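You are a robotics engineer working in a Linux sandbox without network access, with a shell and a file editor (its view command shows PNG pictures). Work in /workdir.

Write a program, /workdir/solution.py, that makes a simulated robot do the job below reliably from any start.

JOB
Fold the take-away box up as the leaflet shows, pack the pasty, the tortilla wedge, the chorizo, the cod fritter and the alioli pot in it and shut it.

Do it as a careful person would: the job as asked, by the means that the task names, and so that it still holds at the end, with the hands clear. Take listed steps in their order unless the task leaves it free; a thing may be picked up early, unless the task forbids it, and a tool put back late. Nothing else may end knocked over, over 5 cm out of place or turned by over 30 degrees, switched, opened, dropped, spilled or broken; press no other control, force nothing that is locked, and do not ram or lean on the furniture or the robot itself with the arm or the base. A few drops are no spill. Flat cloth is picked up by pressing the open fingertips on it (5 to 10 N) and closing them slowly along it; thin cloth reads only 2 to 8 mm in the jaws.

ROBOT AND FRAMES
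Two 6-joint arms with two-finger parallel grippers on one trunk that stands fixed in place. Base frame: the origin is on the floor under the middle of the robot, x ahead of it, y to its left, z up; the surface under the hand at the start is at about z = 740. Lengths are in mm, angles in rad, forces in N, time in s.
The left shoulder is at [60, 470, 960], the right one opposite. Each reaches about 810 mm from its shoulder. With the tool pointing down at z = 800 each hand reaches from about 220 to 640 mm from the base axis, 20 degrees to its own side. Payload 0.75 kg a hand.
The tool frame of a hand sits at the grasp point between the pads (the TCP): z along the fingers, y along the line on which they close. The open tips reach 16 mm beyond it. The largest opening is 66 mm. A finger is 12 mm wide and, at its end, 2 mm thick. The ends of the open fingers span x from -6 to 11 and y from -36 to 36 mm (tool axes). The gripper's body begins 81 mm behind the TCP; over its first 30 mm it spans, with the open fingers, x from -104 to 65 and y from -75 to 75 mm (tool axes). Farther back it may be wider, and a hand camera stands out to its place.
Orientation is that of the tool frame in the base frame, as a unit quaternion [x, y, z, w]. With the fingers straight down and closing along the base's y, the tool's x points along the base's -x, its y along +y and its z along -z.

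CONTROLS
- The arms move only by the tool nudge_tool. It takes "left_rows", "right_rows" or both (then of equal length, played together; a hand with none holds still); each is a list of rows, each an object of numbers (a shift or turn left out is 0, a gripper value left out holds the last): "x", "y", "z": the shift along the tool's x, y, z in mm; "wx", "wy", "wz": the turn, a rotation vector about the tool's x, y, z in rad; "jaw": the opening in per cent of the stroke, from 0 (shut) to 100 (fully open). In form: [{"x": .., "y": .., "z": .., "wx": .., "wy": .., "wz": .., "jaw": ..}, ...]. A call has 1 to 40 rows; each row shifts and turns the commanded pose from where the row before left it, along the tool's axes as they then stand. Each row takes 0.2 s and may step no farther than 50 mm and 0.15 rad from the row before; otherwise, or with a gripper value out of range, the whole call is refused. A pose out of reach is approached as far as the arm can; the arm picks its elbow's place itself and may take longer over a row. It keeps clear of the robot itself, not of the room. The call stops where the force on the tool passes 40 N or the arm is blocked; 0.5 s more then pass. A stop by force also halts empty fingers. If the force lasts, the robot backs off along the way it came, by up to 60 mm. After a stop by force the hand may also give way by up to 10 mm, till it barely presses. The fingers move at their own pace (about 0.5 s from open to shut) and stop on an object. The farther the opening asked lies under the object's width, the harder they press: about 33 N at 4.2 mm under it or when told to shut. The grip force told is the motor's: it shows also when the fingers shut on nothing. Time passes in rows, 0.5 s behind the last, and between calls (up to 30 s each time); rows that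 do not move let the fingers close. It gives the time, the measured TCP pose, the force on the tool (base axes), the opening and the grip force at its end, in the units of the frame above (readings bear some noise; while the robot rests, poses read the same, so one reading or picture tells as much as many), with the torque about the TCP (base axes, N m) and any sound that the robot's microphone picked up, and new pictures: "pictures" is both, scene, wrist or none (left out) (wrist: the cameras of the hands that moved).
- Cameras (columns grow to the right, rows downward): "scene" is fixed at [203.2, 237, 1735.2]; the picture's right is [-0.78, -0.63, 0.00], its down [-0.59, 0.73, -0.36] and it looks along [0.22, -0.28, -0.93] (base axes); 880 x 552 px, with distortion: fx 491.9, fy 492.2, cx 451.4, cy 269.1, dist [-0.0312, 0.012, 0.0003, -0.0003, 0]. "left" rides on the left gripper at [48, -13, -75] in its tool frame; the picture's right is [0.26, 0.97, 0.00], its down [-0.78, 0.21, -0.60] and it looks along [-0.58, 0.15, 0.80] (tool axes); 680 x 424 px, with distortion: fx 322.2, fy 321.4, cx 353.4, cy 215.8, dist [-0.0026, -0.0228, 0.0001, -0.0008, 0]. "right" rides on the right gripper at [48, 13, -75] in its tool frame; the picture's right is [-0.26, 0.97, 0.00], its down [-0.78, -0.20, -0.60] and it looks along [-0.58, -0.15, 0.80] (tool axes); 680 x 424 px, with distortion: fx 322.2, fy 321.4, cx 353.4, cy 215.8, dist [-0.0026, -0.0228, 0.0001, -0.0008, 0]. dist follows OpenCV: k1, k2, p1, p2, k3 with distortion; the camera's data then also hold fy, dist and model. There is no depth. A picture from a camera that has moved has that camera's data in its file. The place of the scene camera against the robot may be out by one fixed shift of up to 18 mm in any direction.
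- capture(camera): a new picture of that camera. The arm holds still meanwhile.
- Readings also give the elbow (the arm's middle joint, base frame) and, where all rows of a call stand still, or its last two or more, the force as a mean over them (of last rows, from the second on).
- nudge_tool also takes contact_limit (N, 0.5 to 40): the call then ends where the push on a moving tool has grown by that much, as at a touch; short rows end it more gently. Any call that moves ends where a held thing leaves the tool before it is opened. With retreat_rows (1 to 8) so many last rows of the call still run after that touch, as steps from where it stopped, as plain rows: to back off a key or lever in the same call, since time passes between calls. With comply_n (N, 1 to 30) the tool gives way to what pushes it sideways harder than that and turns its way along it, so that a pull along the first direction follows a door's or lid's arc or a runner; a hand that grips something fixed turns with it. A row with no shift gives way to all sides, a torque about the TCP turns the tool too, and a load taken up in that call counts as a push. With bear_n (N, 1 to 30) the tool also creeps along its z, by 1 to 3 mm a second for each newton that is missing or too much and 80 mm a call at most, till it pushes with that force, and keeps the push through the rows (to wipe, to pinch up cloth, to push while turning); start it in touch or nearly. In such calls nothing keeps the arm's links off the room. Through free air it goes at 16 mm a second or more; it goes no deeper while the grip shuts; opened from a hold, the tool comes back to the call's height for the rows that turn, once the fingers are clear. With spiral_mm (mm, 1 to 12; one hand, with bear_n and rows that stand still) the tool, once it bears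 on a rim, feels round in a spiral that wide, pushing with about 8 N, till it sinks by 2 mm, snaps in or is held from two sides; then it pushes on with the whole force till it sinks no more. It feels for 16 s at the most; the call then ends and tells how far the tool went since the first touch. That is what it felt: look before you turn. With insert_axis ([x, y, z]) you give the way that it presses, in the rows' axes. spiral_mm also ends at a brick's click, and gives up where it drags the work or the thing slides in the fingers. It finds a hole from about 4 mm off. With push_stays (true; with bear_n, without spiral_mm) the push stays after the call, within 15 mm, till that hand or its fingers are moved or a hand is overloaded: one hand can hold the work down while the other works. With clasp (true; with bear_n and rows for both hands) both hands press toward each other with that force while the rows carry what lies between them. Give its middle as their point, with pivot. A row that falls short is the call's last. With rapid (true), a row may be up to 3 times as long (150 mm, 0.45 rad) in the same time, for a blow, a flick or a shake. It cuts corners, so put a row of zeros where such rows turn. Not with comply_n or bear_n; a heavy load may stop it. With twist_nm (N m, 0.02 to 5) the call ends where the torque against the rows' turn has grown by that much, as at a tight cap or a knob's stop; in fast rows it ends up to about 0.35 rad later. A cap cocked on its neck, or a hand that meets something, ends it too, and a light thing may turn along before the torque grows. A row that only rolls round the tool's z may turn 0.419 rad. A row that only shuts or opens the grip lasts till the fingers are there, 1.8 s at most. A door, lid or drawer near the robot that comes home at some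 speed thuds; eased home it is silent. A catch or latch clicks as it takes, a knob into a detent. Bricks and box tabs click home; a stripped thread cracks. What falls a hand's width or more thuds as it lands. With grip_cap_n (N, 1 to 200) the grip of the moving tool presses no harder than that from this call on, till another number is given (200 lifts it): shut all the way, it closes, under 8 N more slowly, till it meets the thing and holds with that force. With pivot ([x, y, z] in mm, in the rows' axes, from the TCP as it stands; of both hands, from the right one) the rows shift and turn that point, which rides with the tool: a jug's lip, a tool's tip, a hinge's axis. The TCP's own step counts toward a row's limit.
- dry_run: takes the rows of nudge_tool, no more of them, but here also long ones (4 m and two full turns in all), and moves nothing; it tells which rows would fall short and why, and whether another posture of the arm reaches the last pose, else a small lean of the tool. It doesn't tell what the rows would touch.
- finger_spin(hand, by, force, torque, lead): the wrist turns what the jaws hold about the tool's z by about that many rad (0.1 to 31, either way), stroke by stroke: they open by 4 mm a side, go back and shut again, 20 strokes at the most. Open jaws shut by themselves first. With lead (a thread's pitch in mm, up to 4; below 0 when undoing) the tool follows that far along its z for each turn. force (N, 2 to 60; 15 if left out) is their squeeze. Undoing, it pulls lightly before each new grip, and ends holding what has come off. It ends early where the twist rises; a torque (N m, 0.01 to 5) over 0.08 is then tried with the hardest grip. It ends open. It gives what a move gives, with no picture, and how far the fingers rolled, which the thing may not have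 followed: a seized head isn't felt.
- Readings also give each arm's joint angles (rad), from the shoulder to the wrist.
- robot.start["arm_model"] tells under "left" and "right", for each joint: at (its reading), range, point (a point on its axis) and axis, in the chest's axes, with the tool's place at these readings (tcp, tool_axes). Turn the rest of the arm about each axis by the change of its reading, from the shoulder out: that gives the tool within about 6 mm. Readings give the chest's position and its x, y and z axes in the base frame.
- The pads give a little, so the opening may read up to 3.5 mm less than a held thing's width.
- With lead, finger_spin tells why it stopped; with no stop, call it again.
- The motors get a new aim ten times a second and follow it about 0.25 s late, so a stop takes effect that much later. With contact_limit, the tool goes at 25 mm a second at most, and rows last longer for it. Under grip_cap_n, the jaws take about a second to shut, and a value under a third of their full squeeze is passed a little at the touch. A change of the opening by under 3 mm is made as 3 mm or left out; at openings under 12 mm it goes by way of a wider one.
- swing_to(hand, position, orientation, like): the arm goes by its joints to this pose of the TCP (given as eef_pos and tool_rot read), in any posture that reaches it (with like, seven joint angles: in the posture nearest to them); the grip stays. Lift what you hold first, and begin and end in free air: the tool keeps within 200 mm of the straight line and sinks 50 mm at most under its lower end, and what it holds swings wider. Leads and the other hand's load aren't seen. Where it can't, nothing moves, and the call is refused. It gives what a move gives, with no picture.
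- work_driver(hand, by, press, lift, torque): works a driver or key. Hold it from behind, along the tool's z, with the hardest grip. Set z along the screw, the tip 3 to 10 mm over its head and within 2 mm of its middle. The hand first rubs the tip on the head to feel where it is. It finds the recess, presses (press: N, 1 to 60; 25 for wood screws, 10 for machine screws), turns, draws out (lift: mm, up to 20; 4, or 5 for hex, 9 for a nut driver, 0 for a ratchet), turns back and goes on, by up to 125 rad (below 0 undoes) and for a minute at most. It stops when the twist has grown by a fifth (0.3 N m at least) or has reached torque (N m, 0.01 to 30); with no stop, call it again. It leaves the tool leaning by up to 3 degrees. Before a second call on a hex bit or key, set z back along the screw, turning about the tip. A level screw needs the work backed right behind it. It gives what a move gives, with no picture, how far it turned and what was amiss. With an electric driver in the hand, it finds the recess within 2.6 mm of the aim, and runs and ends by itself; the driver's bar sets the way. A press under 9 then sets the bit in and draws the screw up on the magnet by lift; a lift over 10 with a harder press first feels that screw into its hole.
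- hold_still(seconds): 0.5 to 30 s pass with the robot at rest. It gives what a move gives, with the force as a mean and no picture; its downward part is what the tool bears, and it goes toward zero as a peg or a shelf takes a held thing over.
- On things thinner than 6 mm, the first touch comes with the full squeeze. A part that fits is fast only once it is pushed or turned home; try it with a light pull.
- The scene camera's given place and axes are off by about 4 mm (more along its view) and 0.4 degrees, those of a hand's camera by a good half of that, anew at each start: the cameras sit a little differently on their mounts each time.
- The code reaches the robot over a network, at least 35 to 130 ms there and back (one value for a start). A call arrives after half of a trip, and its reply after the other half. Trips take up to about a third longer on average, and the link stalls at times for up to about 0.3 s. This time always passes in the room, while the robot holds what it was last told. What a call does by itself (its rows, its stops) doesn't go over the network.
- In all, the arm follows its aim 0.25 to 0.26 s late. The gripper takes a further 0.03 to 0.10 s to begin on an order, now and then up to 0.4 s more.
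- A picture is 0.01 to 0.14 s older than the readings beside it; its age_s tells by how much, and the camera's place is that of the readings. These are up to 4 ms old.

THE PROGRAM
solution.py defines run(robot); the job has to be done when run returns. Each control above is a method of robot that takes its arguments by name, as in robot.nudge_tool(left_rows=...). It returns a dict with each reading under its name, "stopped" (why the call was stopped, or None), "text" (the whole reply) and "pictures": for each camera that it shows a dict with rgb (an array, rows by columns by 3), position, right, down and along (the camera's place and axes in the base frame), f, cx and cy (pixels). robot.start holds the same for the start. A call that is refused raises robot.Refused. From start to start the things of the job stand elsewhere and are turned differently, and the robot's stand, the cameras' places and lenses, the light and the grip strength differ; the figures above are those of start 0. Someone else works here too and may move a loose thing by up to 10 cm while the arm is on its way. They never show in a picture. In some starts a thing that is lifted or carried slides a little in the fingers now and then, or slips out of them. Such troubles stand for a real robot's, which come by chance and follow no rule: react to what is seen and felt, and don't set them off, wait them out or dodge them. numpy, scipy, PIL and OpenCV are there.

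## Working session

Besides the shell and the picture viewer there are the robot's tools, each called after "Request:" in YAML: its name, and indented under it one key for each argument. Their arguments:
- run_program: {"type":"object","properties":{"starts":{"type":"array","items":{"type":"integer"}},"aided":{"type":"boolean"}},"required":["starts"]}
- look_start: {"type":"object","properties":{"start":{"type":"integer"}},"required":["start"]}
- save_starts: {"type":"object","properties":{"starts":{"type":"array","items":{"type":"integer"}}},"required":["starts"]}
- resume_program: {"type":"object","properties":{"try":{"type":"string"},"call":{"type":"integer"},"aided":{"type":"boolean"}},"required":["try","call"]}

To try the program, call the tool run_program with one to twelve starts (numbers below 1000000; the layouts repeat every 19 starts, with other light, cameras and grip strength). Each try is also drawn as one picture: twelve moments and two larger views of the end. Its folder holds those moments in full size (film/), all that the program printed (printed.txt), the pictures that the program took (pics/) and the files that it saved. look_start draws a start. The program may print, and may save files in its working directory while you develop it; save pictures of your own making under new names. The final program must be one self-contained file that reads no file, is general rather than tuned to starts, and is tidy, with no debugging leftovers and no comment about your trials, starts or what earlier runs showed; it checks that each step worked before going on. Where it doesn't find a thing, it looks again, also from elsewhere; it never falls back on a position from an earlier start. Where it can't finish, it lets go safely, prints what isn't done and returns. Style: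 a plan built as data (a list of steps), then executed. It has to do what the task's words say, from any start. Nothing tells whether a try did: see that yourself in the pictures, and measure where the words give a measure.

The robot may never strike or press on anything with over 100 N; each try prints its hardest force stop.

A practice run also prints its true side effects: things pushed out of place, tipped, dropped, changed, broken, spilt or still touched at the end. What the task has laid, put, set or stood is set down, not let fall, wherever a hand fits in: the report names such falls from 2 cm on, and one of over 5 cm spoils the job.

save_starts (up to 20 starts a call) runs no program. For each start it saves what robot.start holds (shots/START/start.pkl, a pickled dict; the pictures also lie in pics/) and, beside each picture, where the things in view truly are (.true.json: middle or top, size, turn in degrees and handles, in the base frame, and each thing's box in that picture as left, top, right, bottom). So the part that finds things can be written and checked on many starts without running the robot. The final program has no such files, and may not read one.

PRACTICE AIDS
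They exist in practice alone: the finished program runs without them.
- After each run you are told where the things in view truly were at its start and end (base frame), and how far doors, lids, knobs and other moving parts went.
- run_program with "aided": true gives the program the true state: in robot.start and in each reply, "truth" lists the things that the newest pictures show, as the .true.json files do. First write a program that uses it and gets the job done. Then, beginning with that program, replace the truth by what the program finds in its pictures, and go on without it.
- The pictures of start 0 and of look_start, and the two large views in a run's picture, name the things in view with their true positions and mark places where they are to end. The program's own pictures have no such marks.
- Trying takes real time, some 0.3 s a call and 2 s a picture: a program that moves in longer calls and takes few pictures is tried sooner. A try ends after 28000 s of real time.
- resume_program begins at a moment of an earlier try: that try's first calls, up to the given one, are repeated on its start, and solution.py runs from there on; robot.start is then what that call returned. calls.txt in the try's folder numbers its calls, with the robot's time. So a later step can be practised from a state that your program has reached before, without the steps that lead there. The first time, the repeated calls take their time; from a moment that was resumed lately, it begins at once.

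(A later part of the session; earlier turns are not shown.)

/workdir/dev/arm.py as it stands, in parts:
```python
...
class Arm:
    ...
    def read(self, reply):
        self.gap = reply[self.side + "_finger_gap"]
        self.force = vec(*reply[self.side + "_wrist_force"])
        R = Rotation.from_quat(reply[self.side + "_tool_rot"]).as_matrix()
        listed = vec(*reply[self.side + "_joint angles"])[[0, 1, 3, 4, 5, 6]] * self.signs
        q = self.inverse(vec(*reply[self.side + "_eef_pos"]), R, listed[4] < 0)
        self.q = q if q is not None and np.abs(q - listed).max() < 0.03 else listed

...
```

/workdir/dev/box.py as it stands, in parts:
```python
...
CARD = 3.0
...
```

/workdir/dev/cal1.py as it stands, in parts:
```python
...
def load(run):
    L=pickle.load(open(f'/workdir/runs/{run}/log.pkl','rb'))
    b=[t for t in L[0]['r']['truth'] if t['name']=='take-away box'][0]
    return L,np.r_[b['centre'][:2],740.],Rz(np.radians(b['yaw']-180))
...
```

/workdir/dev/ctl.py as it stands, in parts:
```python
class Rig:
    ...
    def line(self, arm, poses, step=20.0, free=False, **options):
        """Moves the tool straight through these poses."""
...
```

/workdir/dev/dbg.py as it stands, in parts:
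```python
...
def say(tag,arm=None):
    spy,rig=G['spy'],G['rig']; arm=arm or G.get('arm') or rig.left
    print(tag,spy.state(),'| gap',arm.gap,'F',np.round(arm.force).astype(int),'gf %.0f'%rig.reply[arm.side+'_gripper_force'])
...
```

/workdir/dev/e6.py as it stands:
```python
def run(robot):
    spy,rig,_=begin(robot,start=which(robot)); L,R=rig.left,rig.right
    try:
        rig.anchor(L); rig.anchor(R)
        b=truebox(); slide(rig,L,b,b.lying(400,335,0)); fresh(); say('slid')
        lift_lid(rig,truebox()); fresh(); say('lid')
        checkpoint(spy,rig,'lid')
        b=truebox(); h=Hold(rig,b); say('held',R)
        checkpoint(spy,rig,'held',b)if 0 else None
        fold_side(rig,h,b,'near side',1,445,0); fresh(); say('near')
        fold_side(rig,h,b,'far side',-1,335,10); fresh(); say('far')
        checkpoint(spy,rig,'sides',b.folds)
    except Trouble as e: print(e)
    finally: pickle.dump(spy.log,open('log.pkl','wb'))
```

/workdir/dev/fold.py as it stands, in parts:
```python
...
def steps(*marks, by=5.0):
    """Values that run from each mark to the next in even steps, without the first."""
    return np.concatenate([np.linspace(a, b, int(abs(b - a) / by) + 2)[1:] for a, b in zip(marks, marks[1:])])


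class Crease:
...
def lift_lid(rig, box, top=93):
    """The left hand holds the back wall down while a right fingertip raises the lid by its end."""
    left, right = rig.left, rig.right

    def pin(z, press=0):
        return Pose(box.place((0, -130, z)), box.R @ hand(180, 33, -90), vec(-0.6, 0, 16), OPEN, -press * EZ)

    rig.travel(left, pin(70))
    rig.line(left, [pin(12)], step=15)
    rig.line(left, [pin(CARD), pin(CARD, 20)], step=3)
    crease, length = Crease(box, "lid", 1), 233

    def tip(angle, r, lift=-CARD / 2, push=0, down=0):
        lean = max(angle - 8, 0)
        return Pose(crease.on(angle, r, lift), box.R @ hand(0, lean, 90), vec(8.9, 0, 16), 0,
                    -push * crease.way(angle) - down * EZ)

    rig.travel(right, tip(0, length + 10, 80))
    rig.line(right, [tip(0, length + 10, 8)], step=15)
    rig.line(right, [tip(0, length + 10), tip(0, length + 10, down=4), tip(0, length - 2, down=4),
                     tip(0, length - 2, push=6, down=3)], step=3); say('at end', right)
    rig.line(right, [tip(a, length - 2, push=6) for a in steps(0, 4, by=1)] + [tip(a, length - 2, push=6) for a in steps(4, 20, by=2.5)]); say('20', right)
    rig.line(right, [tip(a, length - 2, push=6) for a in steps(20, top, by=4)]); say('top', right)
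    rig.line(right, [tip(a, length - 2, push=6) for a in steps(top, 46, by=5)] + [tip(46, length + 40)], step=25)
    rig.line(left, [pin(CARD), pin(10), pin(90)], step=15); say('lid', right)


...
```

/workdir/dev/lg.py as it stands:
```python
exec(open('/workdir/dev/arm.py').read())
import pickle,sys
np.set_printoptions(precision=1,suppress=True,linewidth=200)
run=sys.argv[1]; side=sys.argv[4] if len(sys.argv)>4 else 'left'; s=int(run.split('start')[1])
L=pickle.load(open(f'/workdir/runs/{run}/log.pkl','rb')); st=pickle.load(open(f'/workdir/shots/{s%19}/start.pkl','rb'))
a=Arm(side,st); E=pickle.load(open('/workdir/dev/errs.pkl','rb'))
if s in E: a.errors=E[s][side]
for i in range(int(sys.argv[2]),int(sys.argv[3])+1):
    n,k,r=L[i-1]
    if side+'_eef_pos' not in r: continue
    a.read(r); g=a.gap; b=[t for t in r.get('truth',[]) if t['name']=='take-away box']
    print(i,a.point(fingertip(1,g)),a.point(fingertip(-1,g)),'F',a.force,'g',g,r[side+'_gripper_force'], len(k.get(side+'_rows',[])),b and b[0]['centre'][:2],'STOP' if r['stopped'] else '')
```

View /workdir/runs/032_start0/film.png

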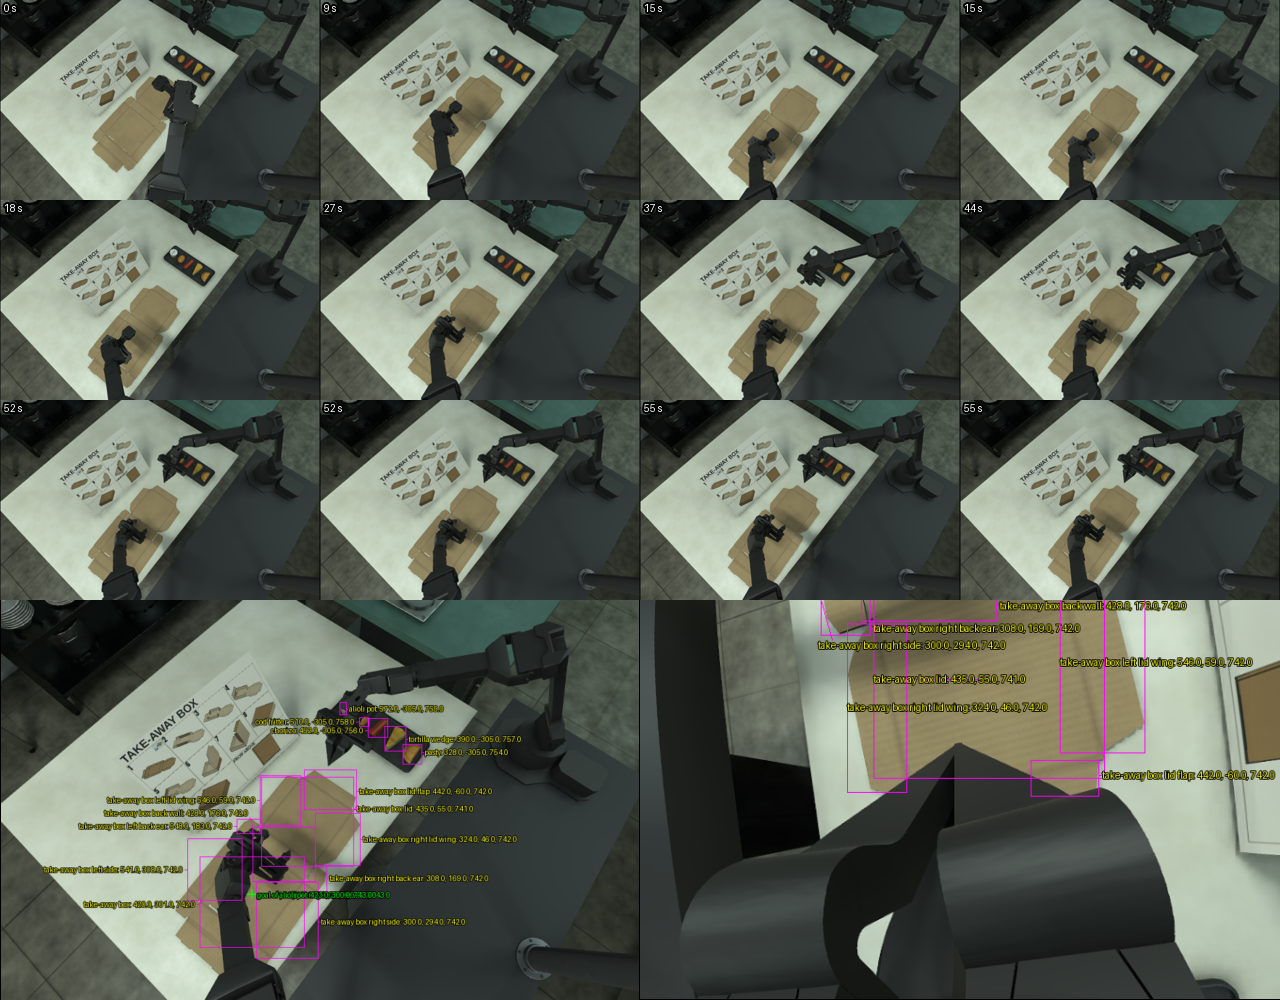

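```bash
cd /workdir/dev; python3 lg.py 032_start0 13 18 right; python3 - <<'E'
exec(open('/workdir/dev/arm.py').read())
import pickle
print(pickle.load(open('errs.pkl','rb'))[0]['right'].round(3))
E
```

```text
13 [441.9 -94.8 821.1] [441.9 -94.8 821.1] F [-7.2 -7.4  2. ] g 0.0 25.8 26 [421.0, 301.0] 
14 [439.6 -96.8 747.5] [439.6 -96.8 747.5] F [-0.5  0.1  3.2] g 0.0 25.7 5 [421.0, 301.0] 
15 [442.8 -85.3 742.9] [442.8 -85.3 742.9] F [-3.3 -9.5 -1.1] g 0.0 25.6 11 [420.0, 301.0] 
16 [433.  -62.6 818.3] [433.  -62.6 818.3] F [ 9.6  9.8 -2.4] g 0.0 25.6 12 [420.0, 301.0] 
17 [426.9 161.1 954.6] [426.9 161.1 954.6] F [-7.5 -8.2  3.1] g 0.0 25.8 19 [420.0, 301.0] 
18 [439.2 -44.9 933.8] [439.2 -44.9 933.8] F [ 8.4  6.9 -2.3] g 0.0 25.7 12 [420.0, 301.0] 
[-8.000e-03  5.000e-03  0.000e+00  2.200e-02 -0.000e+00  4.200e-02
  1.341e+00 -1.520e+00  4.198e+00  5.880e-01  2.597e+00  3.309e+00
 -1.000e-03 -2.000e-03 -0.000e+00]
```

```bash
cd /workdir/dev; python3 - <<'E'
s=open('fold.py').read()
a=s.index("    rig.line(right, [tip(0, length + 10), tip"); b=s.index("    rig.line(left, [pin(CARD), pin(10)")
s=s[:a]+'''    rig.line(right, [tip(0, length + 7), tip(0, length + 7, down=12)], step=3); say('table', right)
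    rig.line(right, [tip(0, length - 2, down=8), tip(0, length - 2, push=PUSH + 3, down=8), tip(0, length - 2, push=PUSH, down=3)], step=3); say('at end', right)
    rig.line(right, [tip(a, length - 2, push=PUSH) for a in np.r_[steps(0, 4, by=1), steps(4, 20, by=2.5)]]); say('20', right)
    rig.line(right, [tip(a, length - 2, push=PUSH) for a in steps(20, top, by=4)]); say('top', right)
    rig.line(right, [tip(a, length - 2, push=PUSH) for a in steps(top, 46, by=5)] + [tip(46, length + 40)], step=25)
'''+s[b:]+"\nPUSH=7\n"
open('fold.py','w').write(s)
E
sed -i 's/b.lying(400,335,0)/b.lying(380,375,0)/' e6.py; ../build.sh arm.py ctl.py box.py fold.py dbg.py e6.py
```

```text
(no output)
```

Request:
run_program:
  starts: [0]
  aided: true

```text
start 0: the program ran to its end; ended at 56 s after 21 calls; force stops 0; side effects: none; picture: runs/033_start0/film.png
truly, at the start (base frame, mm): take-away box middle [458.0, 229.0, 741.0], turned 180.0 degrees; pasty middle [328.0, -305.0, 754.0], turned -86.0 degrees; take-away box inside top [458.0, 227.0, 743.0], turned 180.0 degrees; tortilla wedge middle [390.0, -305.0, 757.0], turned -90.0 degrees; chorizo middle [452.0, -305.0, 756.0], turned -96.0 degrees; cod fritter middle [510.0, -305.0, 758.0], turned -82.0 degrees; alioli pot middle [572.0, -305.0, 759.0], turned -90.0 degrees; black order tray middle [450.0, -305.0, 746.0], turned -90.0 degrees; take-away box right back ear middle [338.0, 104.0, 741.0], turned to 0.0 degrees (shut 90.0, open 0.0); take-away box right lid wing middle [347.0, -20.0, 741.0], turned to 0.0 degrees (shut 90.0, open 0.0); take-away box lid flap middle [458.0, -133.0, 741.0], turned to 0.0 degrees (shut 90.0, open 0.0); take-away box back wall middle [458.0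, 103.0, 741.0], turned to -0.0 degrees (shut 90.0, open 0.0); take-away box lid middle [458.0, -17.0, 741.0], turned to 0.0 degrees (shut 90.0, open 0.0); take-away box right side middle [338.0, 229.0, 741.0], turned to 0.0 degrees (shut 90.0, open 0.0); take-away box left lid wing middle [569.0, -21.0, 741.0], turned to 0.0 degrees (shut 90.0, open 0.0); take-away box left back ear middle [578.0, 104.0, 741.0], turned to 0.0 degrees (shut 90.0, open 0.0)
truly, at the end (base frame, mm): take-away box middle [408.0, 333.0, 742.0], turned -175.0 degrees; pasty middle [328.0, -305.0, 754.0], turned -86.0 degrees; take-away box inside top [408.0, 331.0, 743.0], turned -175.0 degrees; tortilla wedge middle [390.0, -305.0, 757.0], turned -90.0 degrees; chorizo middle [452.0, -305.0, 756.0], turned -96.0 degrees; cod fritter middle [510.0, -305.0, 758.0], turned -82.0 degrees; alioli pot middle [572.0, -305.0, 759.0], turned -90.0 degrees; take-away box back wall middle [418.0, 207.0, 742.0], turned to -0.0 degrees (shut 90.0, open 0.0); take-away box left back ear middle [538.0, 217.0, 742.0], turned to 0.0 degrees (shut 90.0, open 0.0); take-away box right back ear middle [298.0, 198.0, 742.0], turned to 0.0 degrees (shut 90.0, open 0.0); take-away box lid middle [427.0, 87.0, 741.0], turned to 0.0 degrees (shut 90.0, open 0.0); take-away box left lid wing middle [538.0, 93.0, 742.0], turned to 0.0 degrees (shut 90.0, open 0.0); take-away box right lid wing middle [317.0, 75.0, 742.0], turned to 0.0 degrees (shut 90.0, open 0.0); take-away box left side middle [528.0, 342.0, 742.0], turned to 0.0 degrees (shut 90.0, open 0.0); take-away box right side middle [287.0, 323.0, 742.0], turned to 0.0 degrees (shut 90.0, open 0.0); take-away box lid flap middle [437.0, -29.0, 742.0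], turned to 0.1 degrees (shut 90.0, open 0.0)
truly, parts that move: take-away box right back ear turns from 90 (shut) to 0 (open) degrees: 0 at the start, 0 to 0 on the way, 0 at the end; take-away box right lid wing turns from 90 (shut) to 0 (open) degrees: 0 at the start, 0 to 0 on the way, 0 at the end; take-away box lid flap turns from 90 (shut) to 0 (open) degrees: 0 at the start, 0 to 0.1 on the way, 0.1 at the end; take-away box back wall turns from 90 (shut) to 0 (open) degrees: -0 at the start, -0 to -0 on the way, -0 at the end; take-away box lid turns from 90 (shut) to 0 (open) degrees: 0 at the start, 0 to 0.2 on the way, 0 at the end; take-away box right side turns from 90 (shut) to 0 (open) degrees: 0 at the start, 0 to 0 on the way, 0 at the end; take-away box left lid wing turns from 90 (shut) to 0 (open) degrees: 0 at the start, 0 to 0 on the way, 0 at the end; take-away box left back ear turns from 90 (shut) to 0 (open) degrees: 0 at the start, 0 to 0 on the way, 0 at the end
slid #8 box [408, 333, 741] y-176 t0  | gap 66.1 F [-1  0 -6] gf 0
table #15 box [408, 332, 741] y-176 t0  | gap 0.0 F [ 4  3 19] gf 25
at end #16 box [407, 333, 741] y-175 t0  | gap 0.0 F [ -5 -10  -2] gf 26
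20 #17 box [407, 333, 741] y-175 t0  | gap 0.0 F [10 11 -3] gf 26
top #18 box [407, 333, 741] y-175 t0  | gap 0.0 F [ -9 -12   2] gf 26
lid #20 box [408, 333, 742] y-175 t0  | gap 0.0 F [ 9  8 -2] gf 26
lid #21 box [408, 333, 742] y-175 t0  | gap 66.1 F [ 0  0 -6] gf 0
CHECKPOINT lid 21
the right hand can't reach [444. -83. 742.]
```

```bash
cd /workdir/dev; python3 lg.py 033_start0 14 19 right; python3 - <<'E'
import pickle
L=pickle.load(open('/workdir/runs/033_start0/log.pkl','rb'))
for i in (14,15,16):
    print([{k:round(v,3) for k,v in r.items() if abs(v)>1e-3} for r in L[i][1]['right_rows']][:9])
E
```

```text
14 [432.2 -62.6 748.1] [432.2 -62.6 748.1] F [0.7 1.7 2.5] g 0.0 25.6 5 [408.0, 332.0] 
15 [435.  -59.3 741.5] [435.  -59.3 741.5] F [ 4.1  2.8 18.8] g 0.0 25.4 6 [408.0, 332.0] 
16 [436.8 -53.2 742.5] [436.8 -53.2 742.5] F [-5.4 -9.5 -2.5] g 0.0 25.5 6 [407.0, 333.0] 
17 [422.7 -28.5 818.6] [422.7 -28.5 818.6] F [ 9.9 11.  -2.7] g 0.0 25.7 12 [407.0, 333.0] 
18 [416.  192.4 948.4] [416.  192.4 948.4] F [ -8.8 -11.9   2.2] g 0.0 25.8 19 [407.0, 333.0] 
19 [433.4  -9.7 933.9] [433.4  -9.7 933.9] F [ 8.5  8.1 -1.1] g 0.0 26.0 12 [407.0, 333.0] 
[{'x': 4.49, 'y': 4.525, 'z': -2.592, 'wx': -0.014, 'wy': 0.012}, {'x': 0.777, 'y': -0.038, 'z': 2.378}, {'x': 0.777, 'y': -0.038, 'z': 2.378}, {'x': 0.776, 'y': -0.038, 'z': 2.378}, {'x': -6.374, 'y': -7.9, 'z': 12.009, 'wx': 0.026, 'wy': -0.022}, {'x': -2.5, 'y': -3.192, 'z': 7.26, 'wx': 0.012, 'wy': -0.011}]
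[{'x': 6.265, 'y': 4.264, 'z': -6.526, 'wx': -0.011, 'wy': 0.009}, {'x': 3.53, 'y': 0.851, 'z': -1.696, 'wx': -0.003, 'wy': 0.002}, {'x': 3.535, 'y': 0.847, 'z': -1.713, 'wx': -0.003, 'wy': 0.002}, {'x': 14.691, 'y': -0.199, 'z': -19.044, 'wx': -0.025, 'wy': 0.042, 'wz': -0.009}, {'x': 10.276, 'y': -4.266, 'z': -6.011, 'wx': -0.005, 'wy': 0.018, 'wz': -0.011}, {'x': -7.526, 'y': 7.94, 'z': -4.874, 'wx': -0.01, 'wy': -0.007, 'wz': 0.011}]
[{'x': 0.888, 'y': 1.112, 'z': -6.861, 'wx': -0.004, 'wy': 0.003}, {'x': 0.036, 'y': -0.063, 'z': -3.062}, {'x': 0.151, 'y': -0.07, 'z': -3.099}, {'x': 0.226, 'y': -0.122, 'z': -3.08}, {'x': 0.315, 'y': -0.16, 'z': -3.079}, {'x': 1.385, 'y': -0.658, 'z': -8.787, 'wz': -0.001}, {'x': -3.39, 'y': -3.85, 'z': -3.373, 'wx': 0.018}, {'x': 1.577, 'y': 1.12, 'z': -8.078, 'wx': -0.007, 'wy': 0.043}, {'x': 1.302, 'y': 0.047, 'z': -7.922, 'wy': 0.038}]
```

```bash
cd /workdir; ls; wc -l dev/*.py
```

```text
build.sh
dev
mont.py
pics
rect.py
runs
shots
solution.py
start0
view
  207 dev/arm.py
   78 dev/box.py
   68 dev/cal1.py
   40 dev/cal2.py
   30 dev/cal3.py
   68 dev/ctl.py
   55 dev/dbg.py
   20 dev/e1.py
   20 dev/e2.py
   30 dev/e3.py
   36 dev/e4.py
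   31 dev/e5.py
   14 dev/e6.py
   26 dev/e_cal.py
   20 dev/e_servo.py
   31 dev/e_shape.py
    7 dev/f1.py
   24 dev/f2.py
   29 dev/fake.py
  149 dev/fold.py
  132 dev/fold_old.py
   70 dev/kin.py
   12 dev/lg.py
   24 dev/servo.py
   28 dev/servo2.py
    6 dev/shp.py
   38 dev/tips.py
 1293 total
```

```bash
cd /workdir/dev; cat arm.py ctl.py box.py
```

```text
"""Folds the take-away box, packs the five foods in it and shuts it."""
from typing import NamedTuple

import cv2
import numpy as np
from scipy.ndimage import map_coordinates
from scipy.optimize import least_squares
from scipy.spatial.transform import Rotation

# ---------------------------------------------------------------- geometry

EX, EY, EZ = np.eye(3)
TABLE = 740.0
rad = np.radians


class Trouble(Exception):
    """A step can't be done."""


def vec(*v):
    return np.array(v, float)


def unit(v):
    return np.asarray(v, float) / np.linalg.norm(v)


def turn(v):
    return cv2.Rodrigues(np.asarray(v, float))[0]


def turn_vector(R):
    return Rotation.from_matrix(R).as_rotvec()


def rx(a):
    c, s = np.cos(a), np.sin(a)
    return np.array([[1, 0, 0], [0, c, -s], [0, s, c]])


def ry(a):
    c, s = np.cos(a), np.sin(a)
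    return np.array([[c, 0, s], [0, 1, 0], [-s, 0, c]])


def rz(a):
    c, s = np.cos(a), np.sin(a)
    return np.array([[c, -s, 0], [s, c, 0], [0, 0, 1]])


def wrap(a):
    return (a + np.pi) % (2 * np.pi) - np.pi


def axes(z, y):
    """Tool axes with the fingers along z, closing as nearly along y as may be."""
    z = unit(z)
    y = unit(np.asarray(y, float) - z * np.dot(y, z))
    return np.stack([np.cross(y, z), y, z], 1)


def hand(closing, lean=0.0, toward=0.0):
    """Tool axes, in degrees: pointing down and closing along one bearing, then pointed toward another."""
    upright = axes(-EZ, rz(rad(closing)) @ EX)
    return turn(-(rz(rad(toward)) @ EY) * rad(lean)) @ upright


# ---------------------------------------------------------------- the arms

JOINT_RANGE = np.array([[-3.054, 3.054], [-1.815, 1.2217], [0.035, 3.107],
                        [-3.054, 3.054], [-1.8326, 2.199], [-3.054, 3.054]])
UPPER_ARM, FOREARM, WRIST_TO_TCP = vec(59.55, 0, 300), 300.0, 199.7
COMPLIANCE = vec(7.6, 3.2, 3.0, 14, 4.5, 30) / 1000  # rad per N m
OPEN = 66.0


def fingertip(finger, gap):
    """Middle of a fingertip's inner edge in the tool frame; finger is -1, 1, or 0 for the point between."""
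    return vec(4.2, finger * max(gap / 2 - 0.4, 0), 16)


class Pose(NamedTuple):
    """A point of the tool (local) is to be at this point, with these axes and this opening, and to push so hard."""
    point: np.ndarray
    axes: np.ndarray
    local: np.ndarray = fingertip(0, 0)
    gap: float = None
    push: np.ndarray = np.zeros(3)


class Arm:
    """One arm: its kinematics, how it differs from its readings, and how it trails its command."""

    def __init__(self, side, reply):
        self.side = side
        model = reply["arm_model"][side]
        self.shoulder = vec(*model["point"][1]) + np.round(reply["chest position"], -1)
        self.signs = vec(-1, 1, 1, -1, 1, -1) if side == "left" else np.ones(6)
        self.errors = np.zeros(15)  # joint offsets, shift of the base, shift and turn of the camera
        self.read(reply)
        self.take_command(self.q)

    def read(self, reply):
        self.gap = reply[self.side + "_finger_gap"]
        self.force = vec(*reply[self.side + "_wrist_force"])
        R = Rotation.from_quat(reply[self.side + "_tool_rot"]).as_matrix()
        listed = vec(*reply[self.side + "_joint angles"])[[0, 1, 3, 4, 5, 6]] * self.signs
        q = self.inverse(vec(*reply[self.side + "_eef_pos"]), R, listed[4] < 0)
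        self.q = q if q is not None and np.abs(q - listed).max() < 0.03 else listed

    def chain(self, q):
        """Points on the six axes, their directions, and the tool's pose."""
        waist = rz(q[0])
        upper = waist @ ry(q[1])
        fore = upper @ ry(q[2])
        rolled = fore @ rz(q[3])
        R = rolled @ ry(q[4]) @ rz(q[5])
        elbow = self.shoulder + upper @ UPPER_ARM
        wrist = elbow + fore[:, 2] * FOREARM
        points = [self.shoulder, self.shoulder, elbow, wrist, wrist, wrist]
        directions = [EZ, waist[:, 1], waist[:, 1], fore[:, 2], rolled[:, 1], R[:, 2]]
        return points, directions, wrist + R[:, 2] * WRIST_TO_TCP, R

    def forward(self, q):
        return self.chain(q)[2:]

    def inverse(self, p, R, flipped=False):
        w = p - R[:, 2] * WRIST_TO_TCP - self.shoulder
        length, crook = np.linalg.norm(UPPER_ARM), np.arctan2(UPPER_ARM[0], UPPER_ARM[2])
        cosine = (w @ w - length ** 2 - FOREARM ** 2) / (2 * length * FOREARM)
        if abs(cosine) > 1:
            return None
        bend = np.arccos(cosine)
        q0 = np.arctan2(w[1], w[0])
        q1 = (np.arctan2(np.hypot(w[0], w[1]), w[2]) - crook
              - np.arctan2(FOREARM * np.sin(bend), length + FOREARM * cosine))
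        M = (rz(q0) @ ry(q1 + bend + crook)).T @ R
        q3, q4, q5 = np.arctan2(M[1, 2], M[0, 2]), np.arccos(np.clip(M[2, 2], -1, 1)), np.arctan2(M[2, 1], -M[2, 0])
        if flipped:
            q3, q4, q5 = wrap(q3 + np.pi), -q4, wrap(q5 + np.pi)
        return vec(q0, q1, bend + crook, q3, q4, q5)

    def pose(self, q=None, errors=None):
        """Where the tool truly is at these readings."""
        e = self.errors if errors is None else errors
        p, R = self.forward((self.q if q is None else q) + e[:6])
        return p + e[6:9], R

    def point(self, local):
        p, R = self.pose()
        return p + R @ local

    def solve(self, p, R):
        """The readings that put the tool truly there, or None where the joints can't do it."""
        q = self.inverse(p - self.errors[6:9], R)
        if q is None:
            return None
        q = q - self.errors[:6]
        inside = np.minimum(q - JOINT_RANGE[:, 0], JOINT_RANGE[:, 1] - q).min() > 0.04
        return q if inside and q[2] > 0.35 and q[4] > 0.12 else None

    def lag(self, q):
        """Reading minus command, per joint, while it turns forward and while it turns backward."""
        points, directions, _, R = self.chain(q)
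        elbow, wrist = points[2], points[3]
        masses = [(0.79, 0.3 * self.shoulder + 0.7 * elbow), (0.73, 0.37 * elbow + 0.63 * wrist),
                  (0.72, wrist + 91 * R[:, 2] - 12 * R[:, 0])]
        out = np.cross(directions[1], EZ)
        shoulder = sum(m * (c - self.shoulder) @ out for m, c in masses) * 9.81e-3
        bend = sum(m * (c - elbow) @ out for m, c in masses[1:]) * 9.81e-3
        roll = 0.08 * np.cross(masses[2][1] - wrist, -EZ) @ directions[3]
        return (vec(-3, 1.5 + 0.5 * shoulder, -4 + bend, roll - 3, -3.8, -2.5) / 1000,
                vec(3, 4 + 4.25 * shoulder, -1.2 + 5.9 * max(bend, 0), roll + 3, 3.8, 2.5) / 1000)

    def strain(self, q, point, push):
        """How far the joints give when the tool pushes at this point."""
        points, directions = self.chain(q)[:2]
        return COMPLIANCE * [d @ np.cross(point - a, push) / 1000 for a, d in zip(points, directions)]

    def commands(self, path, last):
        """Joint commands under which the soft joints run on from last along this path."""
        out = []
        for q in path:
            self.heading = np.clip(self.heading + (q - last) / 0.003, 0, 1)
            ahead, behind = self.lag(q)
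            out.append(q - behind + self.heading * (behind - ahead))
            last = q
        return out

    def take_command(self, q):
        """Notes a joint command that was reached by other means than a known path."""
        ahead, behind = self.lag(q)
        self.command, self.aim, self.strained, self.push = self.forward(q), self.q, self.q, np.zeros(3)
        self.heading = np.clip((behind - (self.q - q)) / (behind - ahead), 0, 1)

    def rows(self, commands, gaps):
        p, R = self.command
        out = []
        for q, gap in zip(commands, gaps):
            P, Q = self.forward(q)
            row = dict(zip(("x", "y", "z", "wx", "wy", "wz"), map(float, np.r_[R.T @ (P - p), turn_vector(R.T @ Q)])))
            if gap is not None:
                row["jaw"] = float(np.clip(gap / OPEN * 100, 0, 100))
            out.append(row)
            p, R = P, Q
        return out


class Rig:
    """The robot: moves its arms and takes its pictures."""

    def __init__(self, robot):
        self.robot = robot
        self.arms = {side: Arm(side, robot.start) for side in ("left", "right")}
        self.left, self.right = self.arms.values()
        self.reply = robot.start

    def call(self, name, **arguments):
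        self.reply = getattr(self.robot, name)(**arguments)
        for arm in self.arms.values():
            arm.read(self.reply)
        return self.reply

    def anchor(self, arm):
        """Gives the arm an absolute command where it stands, so that the rows have a known origin."""
        q = arm.q - sum(arm.lag(arm.q)) / 2
        p, R = arm.forward(q)
        like = np.insert(q * arm.signs, 2, 0.0)
        self.call("swing_to", hand=arm.side, position=p.tolist(), like=like.tolist(),
                  orientation=Rotation.from_matrix(R).as_quat().tolist())
        arm.take_command(q)

    def play(self, arm, path, free=False, **options):
        """Runs along a path of (joint readings, their strain, opening, push), a row for each. Tells whether it got through."""
        for first in range(0, len(path), 40):
            joints, strains, gaps, pushes = zip(*path[first:first + 40])
            strained = np.add(joints, strains)
            commands = arm.commands(strained, arm.q if free and not first else arm.strained)
            reply = self.call("nudge_tool", **{arm.side + "_rows": arm.rows(commands, gaps)}, **options)
            if reply["stopped"] or any("out of reach" in key for key in reply):
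                print("stop:", reply["stopped"] or [v for k, v in reply.items() if "out of reach" in k])
                arm.take_command(arm.q)
                return False
            arm.command, arm.aim, arm.strained, arm.push = arm.forward(commands[-1]), joints[-1], strained[-1], pushes[-1]
        return True

    def line(self, arm, poses, step=20.0, free=False, **options):
        """Moves the tool straight through these poses."""
        (p, R), before = arm.pose(arm.aim), arm.push
        path = []
        for target, Q, local, gap, push in poses:
            start, swing = p + R @ local, turn_vector(R.T @ Q)
            count = int(np.ceil(max(np.linalg.norm(target - start) / step, np.linalg.norm(swing) * 150 / step,
                                    np.linalg.norm(swing) / 0.11, np.linalg.norm(push - before) / 7, 1)))
            for t in np.arange(1, count + 1) / count:
                S, point, force = R @ turn(swing * t), start + (target - start) * t, before + (push - before) * t
                q = arm.solve(point - S @ local, S)
                if q is None:
                    raise Trouble(f"the {arm.side} hand can't reach {np.round(target)}")
                path.append((q, arm.strain(q, point, force), gap, force))
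            p, R, before = target - Q @ local, Q, push
        return self.play(arm, path, free, **options)

    def travel(self, arm, pose):
        """Goes through free air, joint by joint evenly."""
        goal = arm.solve(pose.point - pose.axes @ pose.local, pose.axes)
        if goal is None:
            raise Trouble(f"the {arm.side} hand can't reach {np.round(pose.point)}")
        change = goal - arm.aim
        count = int(np.ceil(max(np.abs(change[:3]).sum() / 0.07, np.abs(change[3:]).sum() / 0.09, 1)))
        return self.play(arm, [(arm.aim + change * t, np.zeros(6), pose.gap, np.zeros(3)) for t in np.arange(1, count + 1) / count], True)

    def picture(self, camera):
        return self.robot.capture(camera=camera)["pictures"][camera]


# ---------------------------------------------------------------- the box

CARD = 3.0


def mirrored(half):
    return half + [(-x, y) for x, y in reversed(half)]


def blank_panels():
    """Each panel of the flat blank: its parent, a point on its crease, the way out from there, and its outline.

    The origin is the middle of the floor; y points to the front wall and x to the far side.
    """
    panels = {
        "floor": (None, (0, 0), (0, 1), mirrored([(96.5, 101.5), (96.5, -101.5)])),
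        "front": ("floor", (0, 101.5), (0, 1), mirrored([(97, 149.5), (97, 101.5)])),
        "rim": ("front", (0, 149.5), (0, 1), mirrored([(93, 155.5), (93, 149.5)])),
        "liner": ("rim", (0, 155.5), (0, 1),
                  mirrored([(37, 203), (38, 206), (70, 206), (71, 203), (91, 203), (93, 155.5)])),
        "back": ("floor", (0, -101.5), (0, -1), mirrored([(96.5, -101.5), (96.5, -149.5)])),
        "lid": ("back", (0, -149.5), (0, -1), mirrored([(92, -149.5), (92, -342.5)])),
        "flap": ("lid", (0, -342.5), (0, -1), mirrored([(89, -342.5), (76, -382.5)])),
    }
    paired = {
        "side": ("floor", (96.5, 0), (1, 0), [(96.5, 100), (144.5, 100), (144.5, -100), (96.5, -100)]),
        "front ear": ("side", (121, 98), (0, 1), [(99, 158), (133, 158), (143, 138), (143, 98), (99, 98)]),
        "back ear": ("side", (121, -98), (0, -1), [(99, -98), (143, -98), (143, -134), (133, -154), (99, -154)]),
        "wing": ("lid", (92, -255), (1, 0),
                 [(92, -154), (105, -160.5), (116, -171), (132, -198), (132, -321), (92, -337)]),
    }
    for where, sign in (("near ", -1), ("far ", 1)):
        for name, (parent, point, out, outline) in paired.items():
            flip = vec(sign, 1)
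            panels[where + name] = (where + parent if parent in paired else parent, flip * point, flip * out,
                                    (flip * outline)[::sign])
    return {name: (parent, vec(*point, CARD / 2), vec(*out, 0), np.array(outline, float))
            for name, (parent, point, out, outline) in panels.items()}


PANELS = blank_panels()


class Box:
    """Where the floor of the box is, and how far each crease is folded, in degrees."""

    def __init__(self, p, R, folds=None):
        self.p, self.R, self.folds = p, R, dict(folds or {})

    @property
    def yaw(self):
        return np.degrees(np.arctan2(self.R[1, 0], self.R[0, 0]))

    def lying(self, x, y, yaw):
        return Box(vec(x, y, TABLE), rz(rad(yaw)), self.folds)

    def folded(self, folds):
        return Box(self.p, self.R, {**self.folds, **folds})

    def tipped(self, point, axis, angle):
        """The box turned as a whole about a line of its own."""
        R = self.R @ turn(axis * rad(angle))
        return Box(self.p + (self.R - R) @ point, R, self.folds)

    def frame(self, panel="floor"):
        """The shift and turn that take this panel from the flat drawing to its place."""
        parent, point, out, _ = PANELS[panel]
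        if parent is None:
            return self.p, self.R
        p, R = self.frame(parent)
        fold = turn(np.cross(out, EZ) * rad(self.folds.get(panel, 0)))
        return p + R @ (point - fold @ point), R @ fold

    def place(self, point, panel="floor"):
        p, R = self.frame(panel)
        return p + np.asarray(point, float) @ R.T
```

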